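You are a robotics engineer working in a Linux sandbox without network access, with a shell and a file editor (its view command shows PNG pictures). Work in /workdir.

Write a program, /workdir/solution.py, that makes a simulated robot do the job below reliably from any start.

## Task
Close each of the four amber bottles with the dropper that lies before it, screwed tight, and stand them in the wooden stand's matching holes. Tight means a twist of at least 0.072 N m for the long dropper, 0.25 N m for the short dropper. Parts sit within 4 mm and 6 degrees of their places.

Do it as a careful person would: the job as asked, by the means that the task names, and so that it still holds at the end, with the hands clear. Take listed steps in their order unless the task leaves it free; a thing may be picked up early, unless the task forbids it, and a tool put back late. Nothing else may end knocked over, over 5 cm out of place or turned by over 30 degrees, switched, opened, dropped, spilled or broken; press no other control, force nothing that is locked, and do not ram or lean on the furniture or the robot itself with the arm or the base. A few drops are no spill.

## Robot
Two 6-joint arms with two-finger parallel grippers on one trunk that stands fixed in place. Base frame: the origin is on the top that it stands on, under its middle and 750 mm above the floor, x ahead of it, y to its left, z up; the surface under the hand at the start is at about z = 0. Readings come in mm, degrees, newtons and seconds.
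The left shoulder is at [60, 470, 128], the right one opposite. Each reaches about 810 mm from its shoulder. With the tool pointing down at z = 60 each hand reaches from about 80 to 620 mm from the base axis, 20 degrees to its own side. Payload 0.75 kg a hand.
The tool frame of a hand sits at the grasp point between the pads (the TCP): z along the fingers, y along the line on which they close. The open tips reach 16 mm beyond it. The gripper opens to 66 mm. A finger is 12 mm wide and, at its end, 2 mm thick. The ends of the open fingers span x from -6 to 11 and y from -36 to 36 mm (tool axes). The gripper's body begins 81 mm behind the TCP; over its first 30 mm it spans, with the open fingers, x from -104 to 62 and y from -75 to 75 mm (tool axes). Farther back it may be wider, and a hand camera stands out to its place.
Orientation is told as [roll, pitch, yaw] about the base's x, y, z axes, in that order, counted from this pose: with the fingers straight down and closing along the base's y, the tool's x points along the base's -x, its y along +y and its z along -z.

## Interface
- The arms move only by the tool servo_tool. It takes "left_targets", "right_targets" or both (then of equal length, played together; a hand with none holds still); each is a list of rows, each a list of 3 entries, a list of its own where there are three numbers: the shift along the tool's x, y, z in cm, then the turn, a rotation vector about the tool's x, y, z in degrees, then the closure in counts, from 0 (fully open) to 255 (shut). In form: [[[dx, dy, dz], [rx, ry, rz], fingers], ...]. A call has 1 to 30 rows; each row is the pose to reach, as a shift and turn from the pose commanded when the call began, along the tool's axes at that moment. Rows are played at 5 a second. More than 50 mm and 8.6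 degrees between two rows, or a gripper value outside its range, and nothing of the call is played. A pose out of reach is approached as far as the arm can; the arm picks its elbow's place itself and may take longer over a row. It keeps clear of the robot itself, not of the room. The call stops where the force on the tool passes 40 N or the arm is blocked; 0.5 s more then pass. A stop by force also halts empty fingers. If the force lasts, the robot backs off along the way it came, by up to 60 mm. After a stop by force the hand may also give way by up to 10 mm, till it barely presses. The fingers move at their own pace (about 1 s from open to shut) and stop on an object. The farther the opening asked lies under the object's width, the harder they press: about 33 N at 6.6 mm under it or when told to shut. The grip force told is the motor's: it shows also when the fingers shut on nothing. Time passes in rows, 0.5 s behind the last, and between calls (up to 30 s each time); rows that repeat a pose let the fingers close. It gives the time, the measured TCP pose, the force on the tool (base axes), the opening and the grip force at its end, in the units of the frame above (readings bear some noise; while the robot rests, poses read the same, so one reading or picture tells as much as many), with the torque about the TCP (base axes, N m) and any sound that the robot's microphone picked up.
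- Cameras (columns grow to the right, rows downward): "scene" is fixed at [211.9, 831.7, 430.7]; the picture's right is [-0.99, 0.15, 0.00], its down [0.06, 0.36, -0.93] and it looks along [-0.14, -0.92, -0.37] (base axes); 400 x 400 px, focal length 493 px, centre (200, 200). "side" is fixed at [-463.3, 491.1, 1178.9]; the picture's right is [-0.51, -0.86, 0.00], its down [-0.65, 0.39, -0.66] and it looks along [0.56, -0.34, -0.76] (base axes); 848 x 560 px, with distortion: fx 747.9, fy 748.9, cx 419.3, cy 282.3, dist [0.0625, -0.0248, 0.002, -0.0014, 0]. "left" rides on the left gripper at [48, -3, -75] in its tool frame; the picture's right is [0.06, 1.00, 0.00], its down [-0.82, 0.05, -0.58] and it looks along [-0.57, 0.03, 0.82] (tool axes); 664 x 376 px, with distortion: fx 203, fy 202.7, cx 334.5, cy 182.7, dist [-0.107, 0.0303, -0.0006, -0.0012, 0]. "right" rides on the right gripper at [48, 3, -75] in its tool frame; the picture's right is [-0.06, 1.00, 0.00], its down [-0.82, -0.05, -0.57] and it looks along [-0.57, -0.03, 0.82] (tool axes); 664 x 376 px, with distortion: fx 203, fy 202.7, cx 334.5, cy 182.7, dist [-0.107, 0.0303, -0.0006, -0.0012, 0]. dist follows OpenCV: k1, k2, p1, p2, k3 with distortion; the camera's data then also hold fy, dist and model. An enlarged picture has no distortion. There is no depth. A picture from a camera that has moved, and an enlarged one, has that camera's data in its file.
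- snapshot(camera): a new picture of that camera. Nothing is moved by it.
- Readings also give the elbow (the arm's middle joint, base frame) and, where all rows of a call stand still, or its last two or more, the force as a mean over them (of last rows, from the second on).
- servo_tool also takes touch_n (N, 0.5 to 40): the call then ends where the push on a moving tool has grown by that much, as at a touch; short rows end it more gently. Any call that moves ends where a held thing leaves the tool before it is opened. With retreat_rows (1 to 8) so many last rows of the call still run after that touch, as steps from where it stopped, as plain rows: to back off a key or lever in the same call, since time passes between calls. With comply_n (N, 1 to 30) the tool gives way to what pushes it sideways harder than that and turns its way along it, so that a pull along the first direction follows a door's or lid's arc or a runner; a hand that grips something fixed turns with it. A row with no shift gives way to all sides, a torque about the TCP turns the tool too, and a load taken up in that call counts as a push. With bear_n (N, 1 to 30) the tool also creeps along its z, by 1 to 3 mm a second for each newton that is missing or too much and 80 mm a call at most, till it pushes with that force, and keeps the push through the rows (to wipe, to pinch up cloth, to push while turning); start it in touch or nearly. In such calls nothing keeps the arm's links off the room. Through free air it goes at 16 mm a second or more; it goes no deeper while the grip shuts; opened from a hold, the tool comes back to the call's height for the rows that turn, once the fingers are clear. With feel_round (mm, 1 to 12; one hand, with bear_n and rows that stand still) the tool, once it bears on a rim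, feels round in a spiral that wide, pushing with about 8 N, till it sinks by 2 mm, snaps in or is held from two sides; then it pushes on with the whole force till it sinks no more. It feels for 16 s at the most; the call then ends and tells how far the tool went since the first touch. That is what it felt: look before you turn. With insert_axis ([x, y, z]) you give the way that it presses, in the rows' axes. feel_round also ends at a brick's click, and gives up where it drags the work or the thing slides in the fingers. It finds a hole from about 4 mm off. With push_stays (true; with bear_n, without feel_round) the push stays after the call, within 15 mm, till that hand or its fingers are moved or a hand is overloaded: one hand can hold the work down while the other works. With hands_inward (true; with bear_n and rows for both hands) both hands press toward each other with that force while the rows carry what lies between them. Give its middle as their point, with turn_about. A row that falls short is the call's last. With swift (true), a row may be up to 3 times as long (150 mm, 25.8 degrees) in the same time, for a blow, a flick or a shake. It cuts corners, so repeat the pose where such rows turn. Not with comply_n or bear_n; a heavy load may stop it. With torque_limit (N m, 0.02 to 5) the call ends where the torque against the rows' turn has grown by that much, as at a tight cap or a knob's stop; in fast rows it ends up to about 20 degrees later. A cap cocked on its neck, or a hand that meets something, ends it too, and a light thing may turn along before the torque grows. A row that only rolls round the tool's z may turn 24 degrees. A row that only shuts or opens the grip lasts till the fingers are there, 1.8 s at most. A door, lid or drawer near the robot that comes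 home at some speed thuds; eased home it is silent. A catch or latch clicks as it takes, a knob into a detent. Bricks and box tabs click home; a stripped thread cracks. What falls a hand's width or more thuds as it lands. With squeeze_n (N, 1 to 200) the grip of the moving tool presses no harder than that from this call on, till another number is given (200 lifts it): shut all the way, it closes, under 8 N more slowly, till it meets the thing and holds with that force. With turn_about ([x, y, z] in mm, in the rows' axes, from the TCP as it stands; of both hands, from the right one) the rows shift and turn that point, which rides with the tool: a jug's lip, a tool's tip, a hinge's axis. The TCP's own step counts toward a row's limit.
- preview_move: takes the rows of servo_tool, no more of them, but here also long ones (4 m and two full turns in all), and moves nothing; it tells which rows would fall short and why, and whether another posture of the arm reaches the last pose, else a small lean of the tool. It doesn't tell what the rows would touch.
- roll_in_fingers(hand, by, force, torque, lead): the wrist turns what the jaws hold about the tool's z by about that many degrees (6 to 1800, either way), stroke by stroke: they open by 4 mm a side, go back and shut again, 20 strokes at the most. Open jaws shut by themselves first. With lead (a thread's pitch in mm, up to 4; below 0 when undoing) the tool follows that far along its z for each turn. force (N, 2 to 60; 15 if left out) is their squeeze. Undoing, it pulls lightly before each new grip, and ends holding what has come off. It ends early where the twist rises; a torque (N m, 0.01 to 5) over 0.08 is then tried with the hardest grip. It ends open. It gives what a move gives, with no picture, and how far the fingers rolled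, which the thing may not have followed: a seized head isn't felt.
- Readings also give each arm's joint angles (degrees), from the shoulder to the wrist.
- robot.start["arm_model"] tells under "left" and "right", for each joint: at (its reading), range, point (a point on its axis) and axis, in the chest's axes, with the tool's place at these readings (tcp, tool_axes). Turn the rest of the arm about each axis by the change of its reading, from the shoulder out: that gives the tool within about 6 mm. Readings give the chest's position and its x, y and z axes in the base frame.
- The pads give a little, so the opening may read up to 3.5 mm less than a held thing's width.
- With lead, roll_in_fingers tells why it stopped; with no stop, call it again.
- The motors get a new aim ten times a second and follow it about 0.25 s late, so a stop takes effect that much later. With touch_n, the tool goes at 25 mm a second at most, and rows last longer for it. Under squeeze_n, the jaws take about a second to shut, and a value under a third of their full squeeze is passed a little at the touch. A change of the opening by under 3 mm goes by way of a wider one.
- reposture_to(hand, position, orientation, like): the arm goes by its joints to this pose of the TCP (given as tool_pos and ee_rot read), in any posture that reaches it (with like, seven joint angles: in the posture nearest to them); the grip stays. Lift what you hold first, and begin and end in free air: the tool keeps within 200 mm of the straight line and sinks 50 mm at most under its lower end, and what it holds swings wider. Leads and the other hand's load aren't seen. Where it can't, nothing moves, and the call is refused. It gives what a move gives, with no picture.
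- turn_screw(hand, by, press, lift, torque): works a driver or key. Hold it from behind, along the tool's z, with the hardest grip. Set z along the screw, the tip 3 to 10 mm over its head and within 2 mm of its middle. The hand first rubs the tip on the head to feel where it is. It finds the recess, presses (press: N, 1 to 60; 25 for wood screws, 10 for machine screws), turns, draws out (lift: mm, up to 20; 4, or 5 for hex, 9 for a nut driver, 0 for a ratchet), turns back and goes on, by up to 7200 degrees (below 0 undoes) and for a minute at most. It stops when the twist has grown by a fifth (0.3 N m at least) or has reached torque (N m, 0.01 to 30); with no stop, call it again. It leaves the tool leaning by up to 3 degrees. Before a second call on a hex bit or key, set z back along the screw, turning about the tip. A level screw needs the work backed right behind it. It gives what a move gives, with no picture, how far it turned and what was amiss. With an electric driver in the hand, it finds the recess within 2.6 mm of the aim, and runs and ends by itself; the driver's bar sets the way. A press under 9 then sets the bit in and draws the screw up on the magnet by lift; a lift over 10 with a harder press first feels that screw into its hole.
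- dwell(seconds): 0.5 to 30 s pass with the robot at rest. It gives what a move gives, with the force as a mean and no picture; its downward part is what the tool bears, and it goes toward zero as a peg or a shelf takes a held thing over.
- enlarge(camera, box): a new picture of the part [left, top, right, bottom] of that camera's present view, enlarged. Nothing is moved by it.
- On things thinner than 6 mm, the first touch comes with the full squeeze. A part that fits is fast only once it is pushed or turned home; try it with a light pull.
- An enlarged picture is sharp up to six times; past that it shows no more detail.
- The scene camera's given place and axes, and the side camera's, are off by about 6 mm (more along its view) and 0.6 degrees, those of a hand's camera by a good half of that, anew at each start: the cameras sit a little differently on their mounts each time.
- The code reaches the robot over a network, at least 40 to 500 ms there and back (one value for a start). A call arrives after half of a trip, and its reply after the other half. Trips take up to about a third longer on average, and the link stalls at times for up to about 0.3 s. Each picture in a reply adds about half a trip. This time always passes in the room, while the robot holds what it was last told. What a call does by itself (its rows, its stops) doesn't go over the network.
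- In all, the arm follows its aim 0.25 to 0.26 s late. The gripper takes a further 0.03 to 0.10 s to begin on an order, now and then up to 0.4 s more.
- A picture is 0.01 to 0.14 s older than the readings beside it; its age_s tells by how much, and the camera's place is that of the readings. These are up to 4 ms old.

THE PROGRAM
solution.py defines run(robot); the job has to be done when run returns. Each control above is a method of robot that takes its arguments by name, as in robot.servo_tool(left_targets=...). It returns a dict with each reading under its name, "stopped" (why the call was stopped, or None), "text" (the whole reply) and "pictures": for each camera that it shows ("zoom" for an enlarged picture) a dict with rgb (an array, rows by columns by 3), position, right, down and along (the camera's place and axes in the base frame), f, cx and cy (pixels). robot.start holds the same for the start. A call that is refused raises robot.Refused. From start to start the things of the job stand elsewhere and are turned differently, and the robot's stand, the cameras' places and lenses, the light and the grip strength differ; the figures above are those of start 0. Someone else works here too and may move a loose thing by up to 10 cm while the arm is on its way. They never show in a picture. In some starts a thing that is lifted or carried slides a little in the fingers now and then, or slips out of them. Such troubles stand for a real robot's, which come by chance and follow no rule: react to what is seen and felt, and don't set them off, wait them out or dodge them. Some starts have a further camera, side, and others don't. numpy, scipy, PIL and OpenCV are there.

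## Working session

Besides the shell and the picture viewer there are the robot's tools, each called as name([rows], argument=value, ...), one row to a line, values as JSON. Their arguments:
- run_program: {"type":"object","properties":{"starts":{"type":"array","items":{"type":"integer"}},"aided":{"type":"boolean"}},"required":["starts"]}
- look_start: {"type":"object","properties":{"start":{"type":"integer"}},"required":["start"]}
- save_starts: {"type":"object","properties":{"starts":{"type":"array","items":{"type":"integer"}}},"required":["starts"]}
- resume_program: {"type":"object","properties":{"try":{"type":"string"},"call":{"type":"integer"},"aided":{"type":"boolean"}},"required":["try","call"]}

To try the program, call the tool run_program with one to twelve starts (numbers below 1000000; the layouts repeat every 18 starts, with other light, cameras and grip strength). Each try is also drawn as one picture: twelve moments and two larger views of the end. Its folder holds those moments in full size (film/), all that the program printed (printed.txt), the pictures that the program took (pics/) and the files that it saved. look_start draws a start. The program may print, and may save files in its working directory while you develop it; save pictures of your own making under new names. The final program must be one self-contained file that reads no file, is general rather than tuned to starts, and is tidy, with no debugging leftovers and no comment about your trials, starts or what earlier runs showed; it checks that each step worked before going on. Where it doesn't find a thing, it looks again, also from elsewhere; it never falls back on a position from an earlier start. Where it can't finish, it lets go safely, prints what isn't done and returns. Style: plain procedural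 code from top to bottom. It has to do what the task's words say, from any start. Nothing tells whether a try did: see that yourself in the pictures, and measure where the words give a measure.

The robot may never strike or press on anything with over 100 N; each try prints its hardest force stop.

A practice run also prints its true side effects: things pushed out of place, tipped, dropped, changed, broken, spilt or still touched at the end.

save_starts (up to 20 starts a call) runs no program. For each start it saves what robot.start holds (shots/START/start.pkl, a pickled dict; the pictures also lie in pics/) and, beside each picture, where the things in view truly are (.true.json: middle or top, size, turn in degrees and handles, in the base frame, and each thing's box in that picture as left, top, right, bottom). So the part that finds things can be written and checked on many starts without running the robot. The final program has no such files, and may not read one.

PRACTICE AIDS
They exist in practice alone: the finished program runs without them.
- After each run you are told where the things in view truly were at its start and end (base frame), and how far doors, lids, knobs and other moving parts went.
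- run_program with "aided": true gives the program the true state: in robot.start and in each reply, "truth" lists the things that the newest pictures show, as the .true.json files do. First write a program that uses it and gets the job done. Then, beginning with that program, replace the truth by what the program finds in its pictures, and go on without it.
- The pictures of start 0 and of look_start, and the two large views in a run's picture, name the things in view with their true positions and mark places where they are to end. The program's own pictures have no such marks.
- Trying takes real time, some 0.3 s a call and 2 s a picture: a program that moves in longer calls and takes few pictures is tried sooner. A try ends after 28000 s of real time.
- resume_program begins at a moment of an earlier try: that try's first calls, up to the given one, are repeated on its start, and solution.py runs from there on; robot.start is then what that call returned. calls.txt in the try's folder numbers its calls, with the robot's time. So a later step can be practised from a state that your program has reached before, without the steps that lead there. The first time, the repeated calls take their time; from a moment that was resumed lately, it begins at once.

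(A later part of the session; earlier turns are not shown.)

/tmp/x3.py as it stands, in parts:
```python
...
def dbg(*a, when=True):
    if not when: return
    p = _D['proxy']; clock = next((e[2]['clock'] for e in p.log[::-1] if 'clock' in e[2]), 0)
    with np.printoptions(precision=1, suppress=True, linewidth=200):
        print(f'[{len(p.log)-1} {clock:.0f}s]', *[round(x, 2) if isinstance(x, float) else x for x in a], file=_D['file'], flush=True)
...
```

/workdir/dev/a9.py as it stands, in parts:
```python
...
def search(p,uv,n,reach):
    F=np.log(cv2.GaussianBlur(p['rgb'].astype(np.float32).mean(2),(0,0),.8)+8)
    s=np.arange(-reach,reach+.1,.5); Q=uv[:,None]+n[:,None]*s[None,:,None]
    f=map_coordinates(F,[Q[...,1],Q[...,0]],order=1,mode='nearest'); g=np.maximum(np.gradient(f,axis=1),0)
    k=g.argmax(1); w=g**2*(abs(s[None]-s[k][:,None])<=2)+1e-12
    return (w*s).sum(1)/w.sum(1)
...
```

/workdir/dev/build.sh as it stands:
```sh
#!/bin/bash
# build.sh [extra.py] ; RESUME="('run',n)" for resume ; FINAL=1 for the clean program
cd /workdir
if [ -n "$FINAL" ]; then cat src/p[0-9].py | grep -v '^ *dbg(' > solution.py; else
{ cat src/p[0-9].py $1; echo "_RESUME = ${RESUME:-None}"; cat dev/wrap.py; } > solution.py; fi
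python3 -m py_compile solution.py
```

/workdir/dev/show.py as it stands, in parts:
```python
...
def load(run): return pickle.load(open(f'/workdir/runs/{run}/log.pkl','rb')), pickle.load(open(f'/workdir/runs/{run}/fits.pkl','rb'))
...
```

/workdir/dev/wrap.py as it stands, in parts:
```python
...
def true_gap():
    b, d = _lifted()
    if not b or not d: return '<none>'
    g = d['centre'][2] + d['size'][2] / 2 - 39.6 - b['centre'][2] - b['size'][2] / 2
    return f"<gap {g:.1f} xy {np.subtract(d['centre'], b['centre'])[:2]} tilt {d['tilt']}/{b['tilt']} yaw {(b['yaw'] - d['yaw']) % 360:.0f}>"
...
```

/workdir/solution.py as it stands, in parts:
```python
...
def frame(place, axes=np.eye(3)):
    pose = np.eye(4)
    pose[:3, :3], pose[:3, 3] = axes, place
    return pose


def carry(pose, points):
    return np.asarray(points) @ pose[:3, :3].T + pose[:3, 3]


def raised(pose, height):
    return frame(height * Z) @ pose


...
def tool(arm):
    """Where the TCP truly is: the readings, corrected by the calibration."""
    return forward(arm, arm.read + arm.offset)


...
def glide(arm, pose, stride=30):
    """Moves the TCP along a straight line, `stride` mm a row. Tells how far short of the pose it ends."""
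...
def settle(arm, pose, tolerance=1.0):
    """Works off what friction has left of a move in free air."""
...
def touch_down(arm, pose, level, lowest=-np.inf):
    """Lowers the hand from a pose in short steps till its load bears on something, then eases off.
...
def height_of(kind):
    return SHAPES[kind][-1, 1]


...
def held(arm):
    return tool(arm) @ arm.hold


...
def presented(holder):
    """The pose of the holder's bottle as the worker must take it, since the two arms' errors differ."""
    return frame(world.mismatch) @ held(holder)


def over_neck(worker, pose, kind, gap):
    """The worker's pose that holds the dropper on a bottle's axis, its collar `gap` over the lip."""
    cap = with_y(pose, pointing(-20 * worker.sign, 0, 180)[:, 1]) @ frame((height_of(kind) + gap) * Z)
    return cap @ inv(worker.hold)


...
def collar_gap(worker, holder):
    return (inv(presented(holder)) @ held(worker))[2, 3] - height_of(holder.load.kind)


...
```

View /workdir/pics/m1.png

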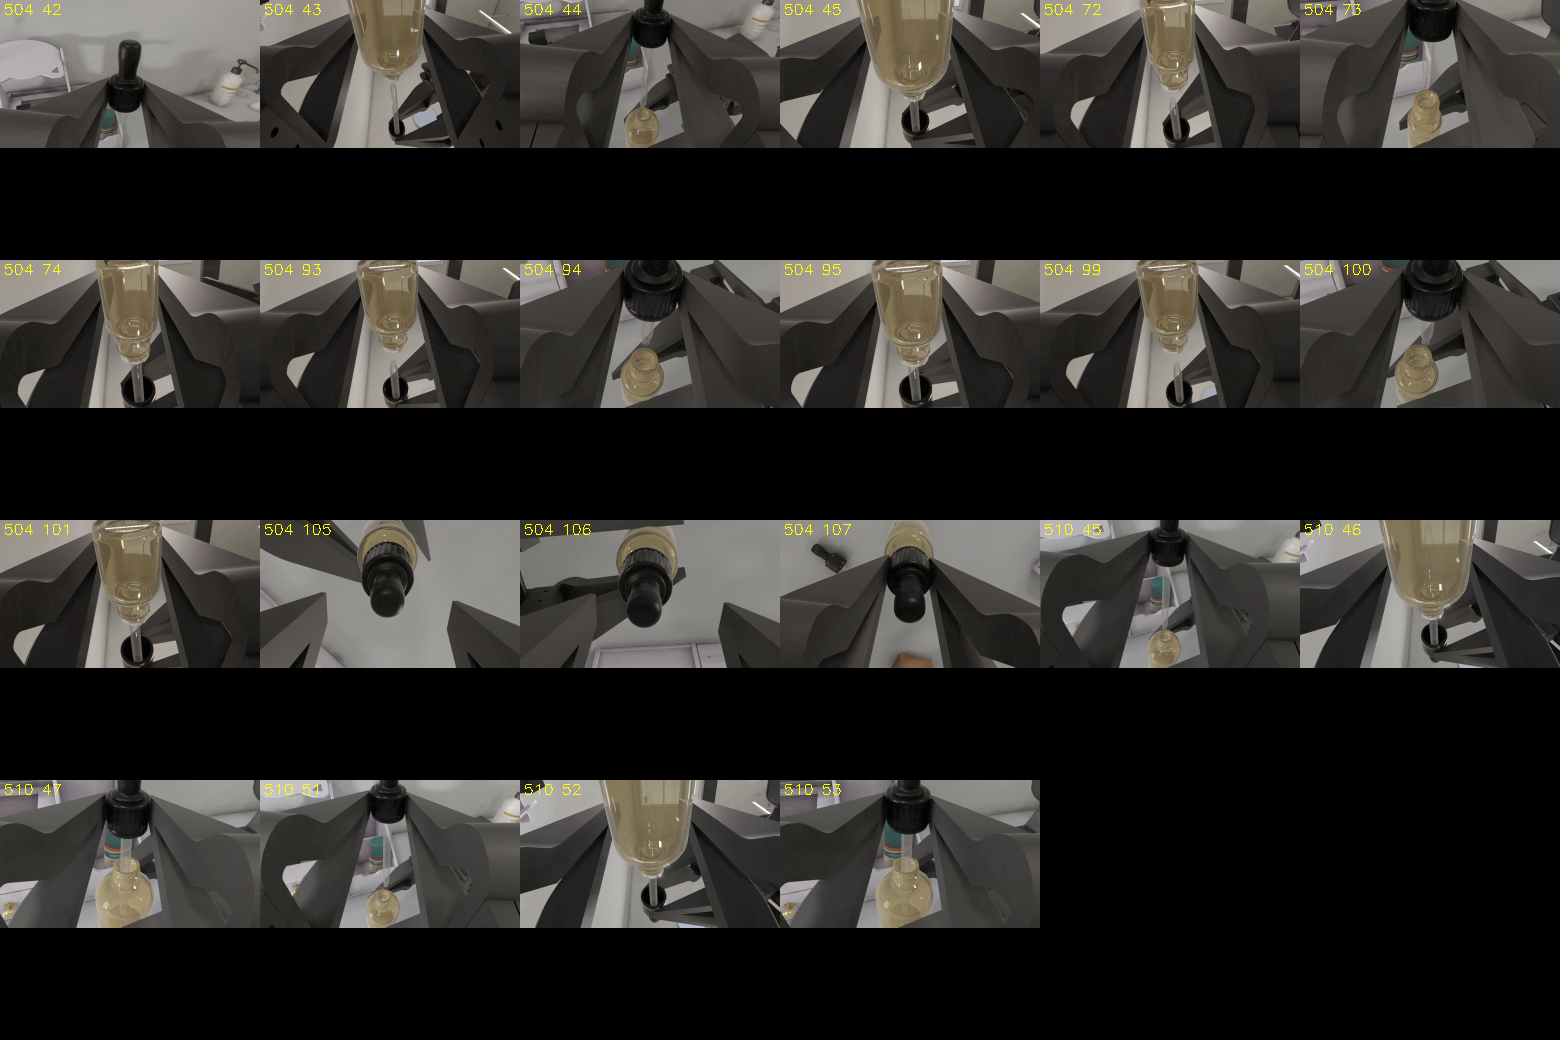

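```bash
cd /workdir; grep -n "def true_gap" -A14 dev/wrap.py; grep -h "over lip\|touched\|line up" runs/021_start303/dbg.txt | head -30; ls runs | cut -c1-3 | uniq -c | tr '\n' ' '
```

```text
65:def true_gap():
66-    b, d = _lifted()
67-    if not b or not d: return '<none>'
68-    g = d['centre'][2] + d['size'][2] / 2 - 39.6 - b['centre'][2] - b['size'][2] / 2
69-    return f"<gap {g:.1f} xy {np.subtract(d['centre'], b['centre'])[:2]} tilt {d['tilt']}/{b['tilt']} yaw {(b['yaw'] - d['yaw']) % 360:.0f}>"
70-def true_foot(bottle, hole):
71-    S = truth('stand'); T = truth('dropper bottle')
72-    if not S or not T: return '<none>'
73-    f = np.array(S[0]['centre']) * [1, 1, 0] - turn(S[0]['yaw'] * Z)[:, 0] * HOLES[hole][1] + HOLE_FLOOR * Z
74-    t = min(T, key=lambda t: norm((t['centre'] - f)[:2]))
75-    return f"<foot {t['centre'] - f - t['size'][2] / 2 * Z} tilt {t['tilt']}>"
76-def _watch(r):
77-    old = _D.setdefault('at', {})
78-    for t in r.get('truth') or []:
79-        if 'dropper' in t['name'] or 'stand' in t['name']:
[124 224s] line up [-0.4  1.1 -0. ] [-3.8  1.9 -0.1] [ 1.1 -2.7 -1.8] 104.24 <gap 107.4 xy [-3.  5.] tilt 2/2 yaw 184>
[127 226s] line up [ 0.3  0.2 -0. ] [ 0.6  0.5 -0. ] [ 1.6 -2.8 -1.8] 103.66 <gap 106.4 xy [-1.  4.] tilt 1/2 yaw 183>
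[131 231s] line up [ 0.4 -0.8  0. ] [ 0.4 -0.8  0. ] [ 1.2 -2.9 -1.8] 26.82 <gap 30.4 xy [0. 1.] tilt 1/2 yaw 184>
[135 238s] over lip [0. 0.] 5.38 <gap 7.4 xy [-2. -1.] tilt 1/2 yaw 183>
[140 245s] touched -12.93 <gap -9.6 xy [0. 0.] tilt 2/2 yaw 184>
[287 497s] line up [-1.  -0.1 -0. ] [-1.2 -0.1 -0. ] [ 0.7 -1.4 -0. ] 50.04 <gap 56.4 xy [-2.  2.] tilt 1/1 yaw 240>
[291 500s] line up [ 0.7  0.5 -0. ] [ 0.7  0.6 -0. ] [ 0.7 -1.7 -0. ] 25.82 <gap 32.4 xy [0. 1.] tilt 1/1 yaw 240>
[293 504s] over lip [0. 0.] 4.42 <gap 10.4 xy [-2.  0.] tilt 1/1 yaw 240>
[299 513s] touched -14.95 <gap -9.6 xy [-1.  1.] tilt 2/2 yaw 240>
[450 769s] line up [ 1.7 -0.8  0. ] [ 1.  -0.4  0. ] [-1.4  0.1 -1.3] 50.85 <gap 53.9 xy [2. 2.] tilt 2/1 yaw 350>
[455 775s] line up [-0.6  0.2 -0. ] [-0.6  0.1 -0. ] [-1.7 -1.1 -1.3] 26.5 <gap 29.9 xy [-1.  1.] tilt 2/1 yaw 350>
[459 781s] over lip [0. 0.] 6.24 <gap 7.9 xy [-1. -1.] tilt 2/1 yaw 350>
[464 788s] touched -11.06 <gap -10.1 xy [0. 0.] tilt 1/1 yaw 350>
[628 1061s] line up [ 3.4 -2.3 -0. ] [ 2.8 -2.8 -0. ] [-2.4  1.1  0. ] 50.39 <gap 50.9 xy [ 3. -3.] tilt 1/1 yaw 127>
[632 1065s] line up [-0.2  0.9  0. ] [-0.1  0.8  0. ] [-2.7  0.9  0. ] 50.72 <gap 50.9 xy [-1.  1.] tilt 2/1 yaw 127>
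[636 1069s] line up [-0.8  0.7  0. ] [-0.8  0.7  0. ] [-2.6  1.   0. ] 26.56 <gap 26.9 xy [-1.  1.] tilt 2/1 yaw 127>
[639 1074s] over lip [0. 0.] 4.63 <gap 4.9 xy [-1.  1.] tilt 2/1 yaw 127>
[642 1078s] touched -0.13 <gap -0.1 xy [0. 0.] tilt 1/1 yaw 127>
[645 1082s] over lip [2.8 0. ] 3.65 <gap 2.9 xy [2. 1.] tilt 2/1 yaw 127>
[648 1087s] touched 0.17 <gap -0.1 xy [2. 0.] tilt 2/2 yaw 127>
[652 1092s] over lip [0. 0.] 3.43 <gap 3.9 xy [-1.  1.] tilt 2/1 yaw 127>
[656 1098s] touched -9.13 <gap -9.1 xy [-1. -1.] tilt 1/1 yaw 127>
      1 002       1 003       3 004       2 005       3 006       6 007       3 008       1 009       5 010       6 011      12 012       1 013      12 014      12 015      12 016      12 017      12 018      12 019      12 020      12 021      12 022       6 023      10 024       3 025      12 026 
```

```bash
cd /workdir; python3 - <<'EOF'
import glob,re,collections
# number of servo calls between two pictures, for the seat phases, per unaided run
for r in ('022_start401','018_start201','020_start309'):
    try: L=[l.split() for l in open(f'runs/{r}/calls.txt')]
    except Exception as e: print(r,e); continue
    n=0;k=0;out=[]
    for l in L:
        if l[3]=='enlarge':
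            if n>=40: out.append((k,n,l[1]))
            n=0;k+=1
        elif l[3]=='servo_tool': n+=1
    print(r,out,L[-1])
H=collections.Counter(); 
for f in sorted(glob.glob('runs/0[12]*/dbg.txt')):
    if f[5:8]<'019': continue
    hole=None;n=0;w=None
    for l in open(f):
        m=re.search(r'===== (\d)',l)
        if m: hole=m[1]
        m=re.search(r'pick (left|right) cap',l)
        if m: w=m[1]
        if 'over lip' in l: n+=1
        if n and ('released' in l or 'TROUBLE' in l):
            H[(w,n,'released' in l)]+=1
            if 'TROUBLE' in l: print(f,hole,w,n)
            n=0
print(sorted(H.items()))
EOF
```

```text
022_start401 [(46, 55, '309.9')] ['791', '1333.9', 's', 'servo_tool']
018_start201 [(91, 95, '971.7')] ['871', '1474.3', 's', 'servo_tool']
020_start309 [(46, 60, '290.7')] ['761', '1181.9', 's', 'servo_tool']
runs/019_start212/dbg.txt 3 right 12
runs/019_start230/dbg.txt 1 left 12
[(('left', 1, True), 45), (('left', 2, True), 5), (('left', 3, True), 14), (('left', 4, True), 1), (('left', 5, True), 2), (('left', 6, True), 1), (('left', 7, True), 3), (('left', 12, False), 1), (('right', 1, True), 14), (('right', 2, True), 1), (('right', 3, True), 9), (('right', 4, True), 1), (('right', 6, True), 6), (('right', 12, False), 1), (('right', 12, True), 1)]
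```

```bash
cd /workdir; cat > dev/x5.py <<'EOF'


# experiment: map where the collar goes over the neck
import os as _o
_S = int(_o.getcwd().split('start')[-1])
_HOLE = {504: 0, 510: 0, 401: 0, 309: 0, 230: 1, 212: 3, 500: 3, 201: 2}
class _End(Exception): pass
_step = next_step
def next_step(b, d, h):
    return True if h != _HOLE.get(_S, 0) else _step(b, d, h)
def seat(worker, holder):
    kind = holder.load.kind
    grid = [(x, y) for x in (-1.4, 0, 1.4, 2.8) for y in (-2.8, -1.4, 0, 1.4, 2.8)] + [(0, 0)] * 2 + [(.7, .7), (.7, -.7)]
    np.random.RandomState(1).shuffle(grid)
    def off():
        return held(worker)[:3, 3] - carry(presented(holder), height_of(kind) * Z)
    for aside in [(0, 0)] + grid:
        goal = over_neck(worker, frame(np.r_[aside, 0]) @ presented(holder), kind, 4)
        glide(worker, goal, stride=8)
        settle(worker, goal, 0.8)
        trace = []
        def level():
            trace.append(np.round(off(), 2).tolist())
            return collar_gap(worker, holder)
        before = true_gap()
        gap = touch_down(worker, goal, level)
        dbg('GRID', worker.name, list(aside), str(trace), before, true_gap())
        glide(worker, raised(tool(worker), 11 - collar_gap(worker, holder)), stride=6)
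    raise _End()
EOF
dev/build.sh dev/x5.py; sed -n 1,40p dev/wrap.py
```

```text
# ======== DEV WRAPPER (not part of the final program) ========
import pickle as _pk, os as _os, json as _js, glob as _gl, time as _tm, traceback as _tb
class _Proxy:
    def __init__(s, robot, old=None, upto=0, folder=None):
        s._r = robot; s.Refused = getattr(robot, 'Refused', Exception); s.log = []; s.old = old; s.upto = upto
        s.start = old[0][2] if old else robot.start
        s.log.append(('start', {}, s.start))
    def __getattr__(s, name):
        def call(**kw):
            n = len(s.log)
            if s.old and n <= s.upto:
                if s.old[n][0] != name: raise SystemExit(f'replay mismatch at {n}: {s.old[n][0]} vs {name}')
                s.log.append(s.old[n]); r = dict(s.old[n][2])
                if 'pictures' in r: r['pictures'] = {k: dict(p, rgb=cv2.imdecode(p['rgb'], 1)) for k, p in r['pictures'].items()}
                return r
            if s._r is None: raise SystemExit('end of replay')
            r = getattr(s._r, name)(**kw)
            c = {k: v for k, v in r.items() if k != 'pictures'}
            if r.get('pictures'): c['pictures'] = {k: dict(p, rgb=cv2.imencode('.png', p['rgb'])[1]) for k, p in r['pictures'].items()}
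            s.log.append((name, kw, c))
            if name == 'servo_tool' and r['stopped']: dbg('STOP', r['stopped'][:150])
            for l in r['text'].split('\n'):
                if 'sound' in l or 'heard' in l: dbg('SOUND', l[:150])
            _watch(r)
            return r
        return call
_D = dict(file=None, t0=_tm.time())
def dbg(*a, when=True):
    if not when: return
    p = _D['proxy']; clock = next((e[2]['clock'] for e in p.log[::-1] if 'clock' in e[2]), 0)
    with np.printoptions(precision=1, suppress=True, linewidth=200):
        print(f'[{len(p.log)-1} {clock:.0f}s]', *[round(x, 2) if isinstance(x, float) else x for x in a], file=_D['file'], flush=True)
def truth(word):
    p = _D['proxy']
    for e in p.log[::-1]:
        if e[2].get('truth') is not None: return [t for t in e[2]['truth'] if word in t['name']]
    return []
_fit0 = fit_shape
```

run_program(starts=[504,510,401,309,230,212,500,201], aided=true)

```text
start 504: the program ran to its end; ended at 604 s after 345 calls; force stops 0; side effects: bottle large is still touched; bottle large/cap is still touched; picture: runs/027_start504/film.png
truly, at the start (base frame, mm): large dropper bottle middle [65.0, 204.0, 56.0], turned -177.0 degrees; slim dropper bottle middle [284.0, 280.0, 29.0], turned -142.0 degrees; squat dropper bottle middle [217.0, 357.0, 28.0], turned -135.0 degrees; squat dropper bottle middle [132.0, 9.0, 28.0], turned 111.0 degrees; long dropper middle [172.0, 251.0, 8.0], turned -80.0 degrees; short dropper middle [193.0, 118.0, 10.0], turned -137.0 degrees; short dropper middle [294.0, 105.0, 10.0], turned -108.0 degrees; short dropper middle [183.0, -111.0, 10.0], turned -111.0 degrees; deodorant cap middle [459.0, 8.0, 100.0], turned -94.0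 degrees; perfume cap middle [463.0, 184.0, 159.0], turned -82.0 degrees; roll-on deodorant middle [459.0, 8.0, 57.0], turned -94.0 degrees; perfume bottle middle [463.0, 184.0, 111.0], turned -82.0 degrees; organiser lid middle [493.0, 168.0, 121.0], turned to -0.0 degrees (shut 0.0, open 67.0); swivel mirror middle [546.0, 169.0, 239.0], turned to 124.1 degrees (shut 0.0, open 180.0); organiser top drawer middle [496.0, 169.0, 80.0], slid to 0.0 (shut 0.0, open 140.0); make-up organiser middle [505.0, 168.0, 129.0], turned -90.0 degrees
truly, at the end (base frame, mm): large dropper bottle middle [259.0, 46.0, 129.0], turned -87.0 degrees; slim dropper bottle middle [284.0, 280.0, 29.0], turned -142.0 degrees; squat dropper bottle middle [217.0, 357.0, 28.0], turned -135.0 degrees; squat dropper bottle middle [132.0, 9.0, 28.0], turned 111.0 degrees; long dropper middle [258.0, 44.0, 170.0], turned 97.0 degrees; short dropper middle [193.0, 118.0, 10.0], turned -137.0 degrees; short dropper middle [294.0, 105.0, 10.0], turned -108.0 degrees; short dropper middle [183.0, -111.0, 10.0], turned -111.0 degrees; deodorant cap middle [459.0, 8.0, 100.0], turned -94.0 degrees; roll-on deodorant middle [459.0, 8.0, 57.0], turned -94.0 degrees; perfume cap middle [463.0, 184.0, 159.0], turned -82.0 degrees; perfume bottle middle [463.0, 184.0, 111.0], turned -82.0 degrees; organiser lid middle [493.0, 168.0, 121.0], turned to -0.0 degrees (shut 0.0, open 67.0); organiser top drawer middle [496.0, 169.0, 80.0], slid to 0.0 (shut 0.0, open 140.0); organiser bottom drawer middle [495.0, 169.0, 23.0], slid to 0.0 (shut 0.0, open 140.0); make-up organiser middle [505.0, 168.0, 129.0], turned -90.0 degrees
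truly, parts that move: organiser lid turns from 0 (shut) to 67 (open) degrees: -0 at the start, -0 to -0 on the way, -0 at the end; swivel mirror turns from 0 (shut) to 180 (open) degrees: 124.1 at the start, 124.1 to 124.1 on the way, 124.1 at the end; organiser top drawer slides from 0 (shut) to 140 (open) mm: 0 at the start, 0 to 0 on the way, 0 at the end; oil pump slides from 0 (shut) to 15 (open) mm: -0 at the start, -0 to -0 on the way, -0 at the end; organiser bottom drawer slides from 0 (shut) to 140 (open) mm: 0 at the start, 0 to 0 on the way, 0 at the end
, hole):
           ~~~~~~~^^^^^^^^^^^^^^^^^^^^^^^^^^^^^^^^^^
  File "solution.py", line 1649, in persist
    if step(*parts):
       ~~~~^^^^^^^^
  File "solution.py", line 1692, in next_step
    return True if h != _HOLE.get(_S, 0) else _step(b, d, h)
                                              ~~~~~^^^^^^^^^
  File "solution.py", line 1601, in next_step
    insert(other(carrier), carrier)
    ~~~~~~^^^^^^^^^^^^^^^^^^^^^^^^^
  File "solution.py", line 1396, in insert
    seat(worker, holder)
    ~~~~^^^^^^^^^^^^^^^^
  File "solution.py", line 1711, in seat
    raise _End()
<run_path>._End

start 510: the program ran to its end; ended at 570 s after 340 calls; force stops 0; side effects: bottle large is still touched; bottle large/cap is still touched; picture: runs/027_start510/film.png
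truly, at the start (base frame, mm): large dropper bottle middle [196.0, 395.0, 56.0], turned -168.0 degrees; slim dropper bottle middle [277.0, 443.0, 29.0], turned 1.0 degrees; squat dropper bottle middle [164.0, -18.0, 28.0], turned 63.0 degrees; squat dropper bottle middle [152.0, 49.0, 28.0], turned 165.0 degrees; long dropper middle [227.0, 334.0, 8.0], turned -87.0 degrees; short dropper middle [224.0, 240.0, 10.0], turned -129.0 degrees; short dropper middle [237.0, 92.0, 10.0], turned -105.0 degrees; short dropper middle [195.0, -100.0, 10.0], turned -110.0 degrees; oil pump middle [462.0, -520.0, 183.0], slid to -0.0 (shut 0.0, open 15.0); jojoba pump bottle middle [475.0, -520.0, 80.0], turned -90.0 degrees; small beaker middle [300.0, -550.0, 34.0], turned -60.0 degrees; wooden bottle stand middle [300.0, -360.0, 12.0], turned -90.0 degrees; perfume cap middle [413.0, 184.0, 159.0], turned -82.0 degrees; small funnel middle [398.0, -653.0, 25.0], turned -50.0 degrees; swivel mirror middle [496.0, 169.0, 239.0], turned to 124.1 degrees (shut 0.0, open 180.0); perfume bottle middle [413.0, 184.0, 111.0], turned -82.0 degrees
truly, at the end (base frame, mm): large dropper bottle middle [262.0, 49.0, 134.0], turned -139.0 degrees; slim dropper bottle middle [277.0, 443.0, 29.0], turned 1.0 degrees; squat dropper bottle middle [164.0, -18.0, 28.0], turned 63.0 degrees; squat dropper bottle middle [152.0, 49.0, 28.0], turned 165.0 degrees; long dropper middle [264.0, 49.0, 178.0], turned 94.0 degrees; short dropper middle [224.0, 240.0, 10.0], turned -129.0 degrees; short dropper middle [237.0, 92.0, 10.0], turned -105.0 degrees; short dropper middle [195.0, -100.0, 10.0], turned -110.0 degrees; deodorant cap middle [409.0, 8.0, 100.0], turned -94.0 degrees; roll-on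 deodorant middle [409.0, 8.0, 57.0], turned -94.0 degrees; perfume cap middle [413.0, 184.0, 159.0], turned -82.0 degrees; perfume bottle middle [413.0, 184.0, 111.0], turned -82.0 degrees; organiser lid middle [443.0, 168.0, 121.0], turned to -0.0 degrees (shut 0.0, open 67.0); organiser top drawer middle [446.0, 169.0, 80.0], slid to 0.0 (shut 0.0, open 140.0); organiser bottom drawer middle [445.0, 169.0, 23.0], slid to 0.0 (shut 0.0, open 140.0); make-up organiser middle [454.0, 168.0, 129.0], turned -90.0 degrees
truly, parts that move: oil pump slides from 0 (shut) to 15 (open) mm: -0 at the start, -0 to -0 on the way, -0 at the end; swivel mirror turns from 0 (shut) to 180 (open) degrees: 124.1 at the start, 124.1 to 124.1 on the way, 124.1 at the end; organiser lid turns from 0 (shut) to 67 (open) degrees: -0 at the start, -0 to -0 on the way, -0 at the end; organiser top drawer slides from 0 (shut) to 140 (open) mm: 0 at the start, 0 to 0 on the way, 0 at the end; organiser bottom drawer slides from 0 (shut) to 140 (open) mm: 0 at the start, 0 to 0 on the way, 0 at the end
, hole):
           ~~~~~~~^^^^^^^^^^^^^^^^^^^^^^^^^^^^^^^^^^
  File "solution.py", line 1649, in persist
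    if step(*parts):
       ~~~~^^^^^^^^
  File "solution.py", line 1692, in next_step
    return True if h != _HOLE.get(_S, 0) else _step(b, d, h)
                                              ~~~~~^^^^^^^^^
  File "solution.py", line 1601, in next_step
    insert(other(carrier), carrier)
    ~~~~~~^^^^^^^^^^^^^^^^^^^^^^^^^
  File "solution.py", line 1396, in insert
    seat(worker, holder)
    ~~~~^^^^^^^^^^^^^^^^
  File "solution.py", line 1711, in seat
    raise _End()
<run_path>._End

start 401: the program ran to its end; ended at 485 s after 317 calls; force stops 0; side effects: bottle large is still touched; bottle large/cap is still touched; picture: runs/027_start401/film.png
truly, at the start (base frame, mm): large dropper bottle middle [272.0, 415.0, 56.0], turned -14.0 degrees; slim dropper bottle middle [96.0, 198.0, 29.0], turned -99.0 degrees; squat dropper bottle middle [352.0, 62.0, 28.0], turned -83.0 degrees; squat dropper bottle middle [101.0, 59.0, 28.0], turned 48.0 degrees; long dropper middle [267.0, 348.0, 8.0], turned -114.0 degrees; short dropper middle [226.0, 205.0, 10.0], turned -99.0 degrees; short dropper middle [271.0, 93.0, 10.0], turned -117.0 degrees; short dropper middle [169.0, -104.0, 10.0], turned -103.0 degrees; deodorant cap middle [459.0, 8.0, 100.0], turned -94.0 degrees; perfume cap middle [463.0, 184.0, 159.0], turned -82.0 degrees; roll-on deodorant middle [459.0, 8.0, 57.0], turned -94.0 degrees; perfume bottle middle [463.0, 184.0, 111.0], turned -82.0 degrees; swivel mirror middle [546.0, 169.0, 239.0], turned to 124.1 degrees (shut 0.0, open 180.0); organiser lid middle [493.0, 168.0, 121.0], turned to -0.0 degrees (shut 0.0, open 67.0); organiser top drawer middle [496.0, 169.0, 80.0], slid to 0.0 (shut 0.0, open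 140.0); make-up organiser middle [505.0, 168.0, 129.0], turned -90.0 degrees
truly, at the end (base frame, mm): large dropper bottle middle [254.0, 48.0, 140.0], turned 1.0 degrees; slim dropper bottle middle [96.0, 198.0, 29.0], turned -99.0 degrees; squat dropper bottle middle [352.0, 62.0, 28.0], turned -83.0 degrees; squat dropper bottle middle [101.0, 59.0, 28.0], turned 48.0 degrees; long dropper middle [254.0, 48.0, 181.0], turned 94.0 degrees; short dropper middle [226.0, 205.0, 10.0], turned -99.0 degrees; short dropper middle [271.0, 93.0, 10.0], turned -117.0 degrees; short dropper middle [169.0, -104.0, 10.0], turned -103.0 degrees; deodorant cap middle [459.0, 8.0, 100.0], turned -94.0 degrees; roll-on deodorant middle [459.0, 8.0, 57.0], turned -94.0 degrees; perfume cap middle [463.0, 184.0, 159.0], turned -82.0 degrees; perfume bottle middle [463.0, 184.0, 111.0], turned -82.0 degrees; organiser lid middle [493.0, 168.0, 121.0], turned to -0.0 degrees (shut 0.0, open 67.0); organiser top drawer middle [496.0, 169.0, 80.0], slid to 0.0 (shut 0.0, open 140.0); organiser bottom drawer middle [495.0, 169.0, 23.0], slid to 0.0 (shut 0.0, open 140.0); make-up organiser middle [505.0, 168.0, 129.0], turned -90.0 degrees
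truly, parts that move: swivel mirror turns from 0 (shut) to 180 (open) degrees: 124.1 at the start, 124.1 to 124.1 on the way, 124.1 at the end; organiser lid turns from 0 (shut) to 67 (open) degrees: -0 at the start, -0 to -0 on the way, -0 at the end; organiser top drawer slides from 0 (shut) to 140 (open) mm: 0 at the start, 0 to 0 on the way, 0 at the end; oil pump slides from 0 (shut) to 15 (open) mm: -0 at the start, -0 to -0 on the way, -0 at the end; organiser bottom drawer slides from 0 (shut) to 140 (open) mm: 0 at the start, 0 to 0 on the way, 0 at the end
, hole):
           ~~~~~~~^^^^^^^^^^^^^^^^^^^^^^^^^^^^^^^^^^
  File "solution.py", line 1649, in persist
    if step(*parts):
       ~~~~^^^^^^^^
  File "solution.py", line 1692, in next_step
    return True if h != _HOLE.get(_S, 0) else _step(b, d, h)
                                              ~~~~~^^^^^^^^^
  File "solution.py", line 1601, in next_step
    insert(other(carrier), carrier)
    ~~~~~~^^^^^^^^^^^^^^^^^^^^^^^^^
  File "solution.py", line 1396, in insert
    seat(worker, holder)
    ~~~~^^^^^^^^^^^^^^^^
  File "solution.py", line 1711, in seat
    raise _End()
<run_path>._End

start 309: the program ran to its end; ended at 425 s after 305 calls; force stops 0; side effects: bottle large is still touched; bottle large/cap is still touched; picture: runs/027_start309/film.png
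truly, at the start (base frame, mm): large dropper bottle middle [279.0, 344.0, 56.0], turned 165.0 degrees; slim dropper bottle middle [272.0, 188.0, 29.0], turned 80.0 degrees; squat dropper bottle middle [272.0, 111.0, 28.0], turned 48.0 degrees; squat dropper bottle middle [228.0, -56.0, 28.0], turned -111.0 degrees; long dropper middle [221.0, 271.0, 8.0], turned -101.0 degrees; short dropper middle [366.0, 243.0, 10.0], turned -104.0 degrees; short dropper middle [235.0, 110.0, 10.0], turned -115.0 degrees; short dropper middle [284.0, -100.0, 10.0], turned -130.0 degrees; perfume cap middle [513.0, 184.0, 159.0], turned -82.0 degrees; perfume bottle middle [513.0, 184.0, 111.0], turned -82.0 degrees; deodorant cap middle [509.0, 8.0, 100.0], turned -94.0 degrees; organiser lid middle [543.0, 168.0, 121.0], turned to -0.0 degrees (shut 0.0, open 67.0); roll-on deodorant middle [509.0, 8.0, 57.0], turned -94.0 degrees; swivel mirror middle [596.0, 169.0, 239.0], turned to 124.1 degrees (shut 0.0, open 180.0); organiser top drawer middle [546.0, 169.0, 80.0], slid to 0.0 (shut 0.0, open 140.0); make-up organiser middle [555.0, 168.0, 129.0], turned -90.0 degrees
truly, at the end (base frame, mm): large dropper bottle middle [252.0, 52.0, 137.0], turned -164.0 degrees; slim dropper bottle middle [272.0, 188.0, 29.0], turned 80.0 degrees; squat dropper bottle middle [272.0, 111.0, 28.0], turned 48.0 degrees; squat dropper bottle middle [228.0, -56.0, 28.0], turned -111.0 degrees; long dropper middle [250.0, 52.0, 174.0], turned 96.0 degrees; short dropper middle [366.0, 243.0, 10.0], turned -104.0 degrees; short dropper middle [235.0, 110.0, 10.0], turned -115.0 degrees; short dropper middle [284.0, -100.0, 10.0], turned -130.0 degrees; deodorant cap middle [509.0, 8.0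, 100.0], turned -94.0 degrees; roll-on deodorant middle [509.0, 8.0, 57.0], turned -94.0 degrees; perfume cap middle [513.0, 184.0, 159.0], turned -82.0 degrees; perfume bottle middle [513.0, 184.0, 111.0], turned -82.0 degrees; organiser lid middle [543.0, 168.0, 121.0], turned to -0.0 degrees (shut 0.0, open 67.0); organiser top drawer middle [546.0, 169.0, 80.0], slid to 0.0 (shut 0.0, open 140.0); organiser bottom drawer middle [545.0, 169.0, 23.0], slid to 0.0 (shut 0.0, open 140.0); make-up organiser middle [555.0, 168.0, 129.0], turned -90.0 degrees
truly, parts that move: organiser lid turns from 0 (shut) to 67 (open) degrees: -0 at the start, -0 to -0 on the way, -0 at the end; swivel mirror turns from 0 (shut) to 180 (open) degrees: 124.1 at the start, 124.1 to 124.1 on the way, 124.1 at the end; organiser top drawer slides from 0 (shut) to 140 (open) mm: 0 at the start, 0 to 0 on the way, 0 at the end; organiser bottom drawer slides from 0 (shut) to 140 (open) mm: 0 at the start, 0 to 0 on the way, 0 at the end; oil pump slides from 0 (shut) to 15 (open) mm: -0 at the start, -0 to -0 on the way, -0 at the end
, hole):
           ~~~~~~~^^^^^^^^^^^^^^^^^^^^^^^^^^^^^^^^^^
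  File "solution.py", line 1649, in persist
    if step(*parts):
       ~~~~^^^^^^^^
  File "solution.py", line 1692, in next_step
    return True if h != _HOLE.get(_S, 0) else _step(b, d, h)
                                              ~~~~~^^^^^^^^^
  File "solution.py", line 1601, in next_step
    insert(other(carrier), carrier)
    ~~~~~~^^^^^^^^^^^^^^^^^^^^^^^^^
  File "solution.py", line 1396, in insert
    seat(worker, holder)
    ~~~~^^^^^^^^^^^^^^^^
  File "solution.py", line 1711, in seat
    raise _End()
<run_path>._End

start 230: the program ran to its end; ended at 562 s after 324 calls; force stops 0; side effects: bottle slim is still touched; bottle slim/cap is still touched; picture: runs/027_start230/film.png
truly, at the start (base frame, mm): large dropper bottle middle [256.0, 440.0, 56.0], turned -116.0 degrees; slim dropper bottle middle [361.0, 2.0, 29.0], turned -122.0 degrees; squat dropper bottle middle [335.0, -59.0, 28.0], turned -51.0 degrees; squat dropper bottle middle [148.0, -60.0, 28.0], turned 157.0 degrees; long dropper middle [229.0, 363.0, 8.0], turned -123.0 degrees; short dropper middle [226.0, 217.0, 10.0], turned -109.0 degrees; short dropper middle [316.0, 121.0, 10.0], turned -106.0 degrees; short dropper middle [255.0, -60.0, 10.0], turned -83.0 degrees; perfume cap middle [463.0, 234.0, 159.0], turned -82.0 degrees; perfume bottle middle [463.0, 234.0, 111.0], turned -82.0 degrees; deodorant cap middle [459.0, 58.0, 100.0], turned -94.0 degrees; swivel mirror middle [546.0, 219.0, 239.0], turned to 124.1 degrees (shut 0.0, open 180.0); organiser lid middle [493.0, 218.0, 121.0], turned to -0.0 degrees (shut 0.0, open 67.0); roll-on deodorant middle [459.0, 58.0, 57.0], turned -94.0 degrees; organiser top drawer middle [496.0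, 219.0, 80.0], slid to 0.0 (shut 0.0, open 140.0); make-up organiser middle [505.0, 218.0, 129.0], turned -90.0 degrees
truly, at the end (base frame, mm): large dropper bottle middle [256.0, 440.0, 56.0], turned -116.0 degrees; slim dropper bottle middle [250.0, 48.0, 160.0], turned -95.0 degrees; squat dropper bottle middle [335.0, -59.0, 28.0], turned -51.0 degrees; squat dropper bottle middle [148.0, -60.0, 28.0], turned 157.0 degrees; long dropper middle [229.0, 363.0, 8.0], turned -123.0 degrees; short dropper middle [249.0, 46.0, 199.0], turned 97.0 degrees; short dropper middle [316.0, 121.0, 10.0], turned -106.0 degrees; short dropper middle [255.0, -60.0, 10.0], turned -83.0 degrees; deodorant cap middle [459.0, 58.0, 100.0], turned -94.0 degrees; roll-on deodorant middle [459.0, 58.0, 57.0], turned -94.0 degrees; perfume cap middle [463.0, 234.0, 159.0], turned -82.0 degrees; perfume bottle middle [463.0, 234.0, 111.0], turned -82.0 degrees; organiser lid middle [493.0, 218.0, 121.0], turned to -0.0 degrees (shut 0.0, open 67.0); organiser top drawer middle [496.0, 219.0, 80.0], slid to 0.0 (shut 0.0, open 140.0); organiser bottom drawer middle [495.0, 219.0, 23.0], slid to 0.0 (shut 0.0, open 140.0); make-up organiser middle [505.0, 218.0, 129.0], turned -90.0 degrees
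truly, parts that move: swivel mirror turns from 0 (shut) to 180 (open) degrees: 124.1 at the start, 124.1 to 124.1 on the way, 124.1 at the end; organiser lid turns from 0 (shut) to 67 (open) degrees: -0 at the start, -0 to -0 on the way, -0 at the end; organiser top drawer slides from 0 (shut) to 140 (open) mm: 0 at the start, 0 to 0 on the way, 0 at the end; oil pump slides from 0 (shut) to 15 (open) mm: -0 at the start, -0 to -0 on the way, -0 at the end; organiser bottom drawer slides from 0 (shut) to 140 (open) mm: 0 at the start, 0 to 0 on the way, 0 at the end
, hole):
           ~~~~~~~^^^^^^^^^^^^^^^^^^^^^^^^^^^^^^^^^^
  File "solution.py", line 1649, in persist
    if step(*parts):
       ~~~~^^^^^^^^
  File "solution.py", line 1692, in next_step
    return True if h != _HOLE.get(_S, 0) else _step(b, d, h)
                                              ~~~~~^^^^^^^^^
  File "solution.py", line 1601, in next_step
    insert(other(carrier), carrier)
    ~~~~~~^^^^^^^^^^^^^^^^^^^^^^^^^
  File "solution.py", line 1396, in insert
    seat(worker, holder)
    ~~~~^^^^^^^^^^^^^^^^
  File "solution.py", line 1711, in seat
    raise _End()
<run_path>._End

start 212: the program ran to its end; ended at 530 s after 322 calls; force stops 0; side effects: bottle squat is still touched; bottle squat/cap is still touched; picture: runs/027_start212/film.png
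truly, at the start (base frame, mm): large dropper bottle middle [256.0, 440.0, 56.0], turned -116.0 degrees; slim dropper bottle middle [361.0, 2.0, 29.0], turned -122.0 degrees; squat dropper bottle middle [335.0, -59.0, 28.0], turned -51.0 degrees; squat dropper bottle middle [148.0, -60.0, 28.0], turned 157.0 degrees; long dropper middle [229.0, 363.0, 8.0], turned -123.0 degrees; short dropper middle [226.0, 217.0, 10.0], turned -109.0 degrees; short dropper middle [316.0, 121.0, 10.0], turned -106.0 degrees; short dropper middle [255.0, -60.0, 10.0], turned -83.0 degrees; deodorant cap middle [459.0, 58.0, 100.0], turned -94.0 degrees; perfume cap middle [463.0, 234.0, 159.0], turned -82.0 degrees; roll-on deodorant middle [459.0, 58.0, 57.0], turned -94.0 degrees; swivel mirror middle [546.0, 219.0, 239.0], turned to 124.1 degrees (shut 0.0, open 180.0); perfume bottle middle [463.0, 234.0, 111.0], turned -82.0 degrees; organiser lid middle [493.0, 218.0, 121.0], turned to -0.0 degrees (shut 0.0, open 67.0); organiser top drawer middle [496.0, 219.0, 80.0], slid to 0.0 (shut 0.0, open 140.0); make-up organiser middle [504.0, 218.0, 129.0], turned -90.0 degrees
truly, at the end (base frame, mm): large dropper bottle middle [256.0, 440.0, 56.0], turned -116.0 degrees; slim dropper bottle middle [361.0, 2.0, 29.0], turned -122.0 degrees; squat dropper bottle middle [335.0, -59.0, 28.0], turned -51.0 degrees; squat dropper bottle middle [254.0, -49.0, 158.0], turned 78.0 degrees; long dropper middle [229.0, 363.0, 8.0], turned -123.0 degrees; short dropper middle [226.0, 217.0, 10.0], turned -109.0 degrees; short dropper middle [316.0, 121.0, 10.0], turned -106.0 degrees; short dropper middle [255.0, -51.0, 196.0], turned 137.0 degrees; deodorant cap middle [459.0,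 58.0, 100.0], turned -94.0 degrees; roll-on deodorant middle [459.0, 58.0, 57.0], turned -94.0 degrees; wooden bottle stand middle [350.0, -310.0, 12.0], turned -90.0 degrees; perfume cap middle [463.0, 234.0, 159.0], turned -82.0 degrees; perfume bottle middle [463.0, 234.0, 111.0], turned -82.0 degrees; organiser lid middle [493.0, 218.0, 121.0], turned to -0.0 degrees (shut 0.0, open 67.0); organiser top drawer middle [496.0, 219.0, 80.0], slid to 0.0 (shut 0.0, open 140.0); organiser bottom drawer middle [495.0, 219.0, 23.0], slid to 0.0 (shut 0.0, open 140.0)
truly, parts that move: swivel mirror turns from 0 (shut) to 180 (open) degrees: 124.1 at the start, 124.1 to 124.1 on the way, 124.1 at the end; organiser lid turns from 0 (shut) to 67 (open) degrees: -0 at the start, -0 to -0 on the way, -0 at the end; organiser top drawer slides from 0 (shut) to 140 (open) mm: 0 at the start, 0 to 0 on the way, 0 at the end; oil pump slides from 0 (shut) to 15 (open) mm: -0 at the start, -0 to -0 on the way, -0 at the end; organiser bottom drawer slides from 0 (shut) to 140 (open) mm: 0 at the start, 0 to 0 on the way, 0 at the end
, hole):
           ~~~~~~~^^^^^^^^^^^^^^^^^^^^^^^^^^^^^^^^^^
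  File "solution.py", line 1649, in persist
    if step(*parts):
       ~~~~^^^^^^^^
  File "solution.py", line 1692, in next_step
    return True if h != _HOLE.get(_S, 0) else _step(b, d, h)
                                              ~~~~~^^^^^^^^^
  File "solution.py", line 1601, in next_step
    insert(other(carrier), carrier)
    ~~~~~~^^^^^^^^^^^^^^^^^^^^^^^^^
  File "solution.py", line 1396, in insert
    seat(worker, holder)
    ~~~~^^^^^^^^^^^^^^^^
  File "solution.py", line 1711, in seat
    raise _End()
<run_path>._End

start 500: the program ran to its end; ended at 452 s after 323 calls; force stops 0; side effects: bottle squat is still touched; bottle squat/cap is still touched; picture: runs/027_start500/film.png
truly, at the start (base frame, mm): large dropper bottle middle [256.0, 440.0, 56.0], turned -116.0 degrees; slim dropper bottle middle [361.0, 2.0, 29.0], turned -122.0 degrees; squat dropper bottle middle [335.0, -59.0, 28.0], turned -51.0 degrees; squat dropper bottle middle [148.0, -60.0, 28.0], turned 157.0 degrees; long dropper middle [229.0, 363.0, 8.0], turned -123.0 degrees; short dropper middle [226.0, 217.0, 10.0], turned -109.0 degrees; short dropper middle [316.0, 121.0, 10.0], turned -106.0 degrees; short dropper middle [255.0, -60.0, 10.0], turned -83.0 degrees; deodorant cap middle [459.0, 58.0, 100.0], turned -94.0 degrees; perfume cap middle [463.0, 234.0, 159.0], turned -82.0 degrees; roll-on deodorant middle [459.0, 58.0, 57.0], turned -94.0 degrees; swivel mirror middle [546.0, 219.0, 239.0], turned to 124.1 degrees (shut 0.0, open 180.0); perfume bottle middle [463.0, 234.0, 111.0], turned -82.0 degrees; organiser lid middle [493.0, 218.0, 121.0], turned to -0.0 degrees (shut 0.0, open 67.0); organiser top drawer middle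 [496.0, 219.0, 80.0], slid to 0.0 (shut 0.0, open 140.0); make-up organiser middle [505.0, 218.0, 129.0], turned -90.0 degrees
truly, at the end (base frame, mm): large dropper bottle middle [256.0, 440.0, 56.0], turned -116.0 degrees; slim dropper bottle middle [361.0, 2.0, 29.0], turned -122.0 degrees; squat dropper bottle middle [335.0, -59.0, 28.0], turned -51.0 degrees; squat dropper bottle middle [256.0, -48.0, 158.0], turned 78.0 degrees; long dropper middle [229.0, 363.0, 8.0], turned -123.0 degrees; short dropper middle [226.0, 217.0, 10.0], turned -109.0 degrees; short dropper middle [316.0, 121.0, 10.0], turned -106.0 degrees; short dropper middle [258.0, -50.0, 192.0], turned 150.0 degrees; deodorant cap middle [459.0, 58.0, 100.0], turned -94.0 degrees; roll-on deodorant middle [459.0, 58.0, 57.0], turned -94.0 degrees; wooden bottle stand middle [350.0, -310.0, 12.0], turned -90.0 degrees; perfume cap middle [463.0, 234.0, 159.0], turned -82.0 degrees; perfume bottle middle [463.0, 234.0, 111.0], turned -82.0 degrees; organiser lid middle [493.0, 218.0, 121.0], turned to -0.0 degrees (shut 0.0, open 67.0); organiser top drawer middle [496.0, 219.0, 80.0], slid to 0.0 (shut 0.0, open 140.0); organiser bottom drawer middle [495.0, 219.0, 23.0], slid to 0.0 (shut 0.0, open 140.0)
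truly, parts that move: swivel mirror turns from 0 (shut) to 180 (open) degrees: 124.1 at the start, 124.1 to 124.1 on the way, 124.1 at the end; organiser lid turns from 0 (shut) to 67 (open) degrees: -0 at the start, -0 to -0 on the way, -0 at the end; organiser top drawer slides from 0 (shut) to 140 (open) mm: 0 at the start, 0 to 0 on the way, 0 at the end; oil pump slides from 0 (shut) to 15 (open) mm: -0 at the start, -0 to -0 on the way, -0 at the end; organiser bottom drawer slides from 0 (shut) to 140 (open) mm: 0 at the start, 0 to 0 on the way, 0 at the end
Trouble: the stem has met the lip.
, hole):
           ~~~~~~~^^^^^^^^^^^^^^^^^^^^^^^^^^^^^^^^^^
  File "solution.py", line 1649, in persist
    if step(*parts):
       ~~~~^^^^^^^^
  File "solution.py", line 1692, in next_step
    return True if h != _HOLE.get(_S, 0) else _step(b, d, h)
                                              ~~~~~^^^^^^^^^
  File "solution.py", line 1601, in next_step
    insert(other(carrier), carrier)
    ~~~~~~^^^^^^^^^^^^^^^^^^^^^^^^^
  File "solution.py", line 1396, in insert
    seat(worker, holder)
    ~~~~^^^^^^^^^^^^^^^^
  File "solution.py", line 1711, in seat
    raise _End()
<run_path>._End

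start 201: the program ran to its end; ended at 484 s after 304 calls; force stops 0; side effects: bottle squat is still touched; bottle squat/cap is still touched; picture: runs/027_start201/film.png
truly, at the start (base frame, mm): large dropper bottle middle [279.0, 344.0, 56.0], turned 165.0 degrees; slim dropper bottle middle [272.0, 188.0, 29.0], turned 80.0 degrees; squat dropper bottle middle [272.0, 111.0, 28.0], turned 48.0 degrees; squat dropper bottle middle [228.0, -56.0, 28.0], turned -111.0 degrees; long dropper middle [221.0, 271.0, 8.0], turned -101.0 degrees; short dropper middle [366.0, 243.0, 10.0], turned -104.0 degrees; short dropper middle [235.0, 110.0, 10.0], turned -115.0 degrees; short dropper middle [284.0, -100.0, 10.0], turned -130.0 degrees; perfume cap middle [513.0, 184.0, 159.0], turned -82.0 degrees; deodorant cap middle [509.0, 8.0, 100.0], turned -94.0 degrees; perfume bottle middle [513.0, 184.0, 111.0], turned -82.0 degrees; roll-on deodorant middle [509.0, 8.0, 57.0], turned -94.0 degrees; organiser lid middle [543.0, 168.0, 121.0], turned to -0.0 degrees (shut 0.0, open 67.0); swivel mirror middle [596.0, 169.0, 239.0], turned to 124.1 degrees (shut 0.0, open 180.0); organiser top drawer middle [546.0, 169.0, 80.0], slid to 0.0 (shut 0.0, open 140.0); make-up organiser middle [555.0, 168.0, 129.0], turned -90.0 degrees
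truly, at the end (base frame, mm): large dropper bottle middle [279.0, 344.0, 56.0], turned 165.0 degrees; slim dropper bottle middle [272.0, 188.0, 29.0], turned 80.0 degrees; squat dropper bottle middle [251.0, 54.0, 162.0], turned 108.0 degrees; squat dropper bottle middle [228.0, -56.0, 28.0], turned -111.0 degrees; long dropper middle [221.0, 271.0, 8.0], turned -101.0 degrees; short dropper middle [366.0, 243.0, 10.0], turned -104.0 degrees; short dropper middle [249.0, 52.0, 202.0], turned 98.0 degrees; short dropper middle [284.0, -100.0, 10.0], turned -130.0 degrees; deodorant cap middle [509.0, 8.0, 100.0], turned -94.0 degrees; roll-on deodorant middle [509.0, 8.0, 57.0], turned -94.0 degrees; perfume cap middle [513.0, 184.0, 159.0], turned -82.0 degrees; perfume bottle middle [513.0, 184.0, 111.0], turned -82.0 degrees; organiser lid middle [543.0, 168.0, 121.0], turned to -0.0 degrees (shut 0.0, open 67.0); organiser top drawer middle [546.0, 169.0, 80.0], slid to 0.0 (shut 0.0, open 140.0); organiser bottom drawer middle [545.0, 169.0, 23.0], slid to 0.0 (shut 0.0, open 140.0); make-up organiser middle [555.0, 168.0, 129.0], turned -90.0 degrees
truly, parts that move: organiser lid turns from 0 (shut) to 67 (open) degrees: -0 at the start, -0 to -0 on the way, -0 at the end; swivel mirror turns from 0 (shut) to 180 (open) degrees: 124.1 at the start, 124.1 to 124.1 on the way, 124.1 at the end; organiser top drawer slides from 0 (shut) to 140 (open) mm: 0 at the start, 0 to 0 on the way, 0 at the end; organiser bottom drawer slides from 0 (shut) to 140 (open) mm: 0 at the start, 0 to 0 on the way, 0 at the end; oil pump slides from 0 (shut) to 15 (open) mm: -0 at the start, -0 to -0 on the way, -0 at the end
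, hole):
           ~~~~~~~^^^^^^^^^^^^^^^^^^^^^^^^^^^^^^^^^^
  File "solution.py", line 1649, in persist
    if step(*parts):
       ~~~~^^^^^^^^
  File "solution.py", line 1692, in next_step
    return True if h != _HOLE.get(_S, 0) else _step(b, d, h)
                                              ~~~~~^^^^^^^^^
  File "solution.py", line 1601, in next_step
    insert(other(carrier), carrier)
    ~~~~~~^^^^^^^^^^^^^^^^^^^^^^^^^
  File "solution.py", line 1396, in insert
    seat(worker, holder)
    ~~~~^^^^^^^^^^^^^^^^
  File "solution.py", line 1711, in seat
    raise _End()
<run_path>._End
```

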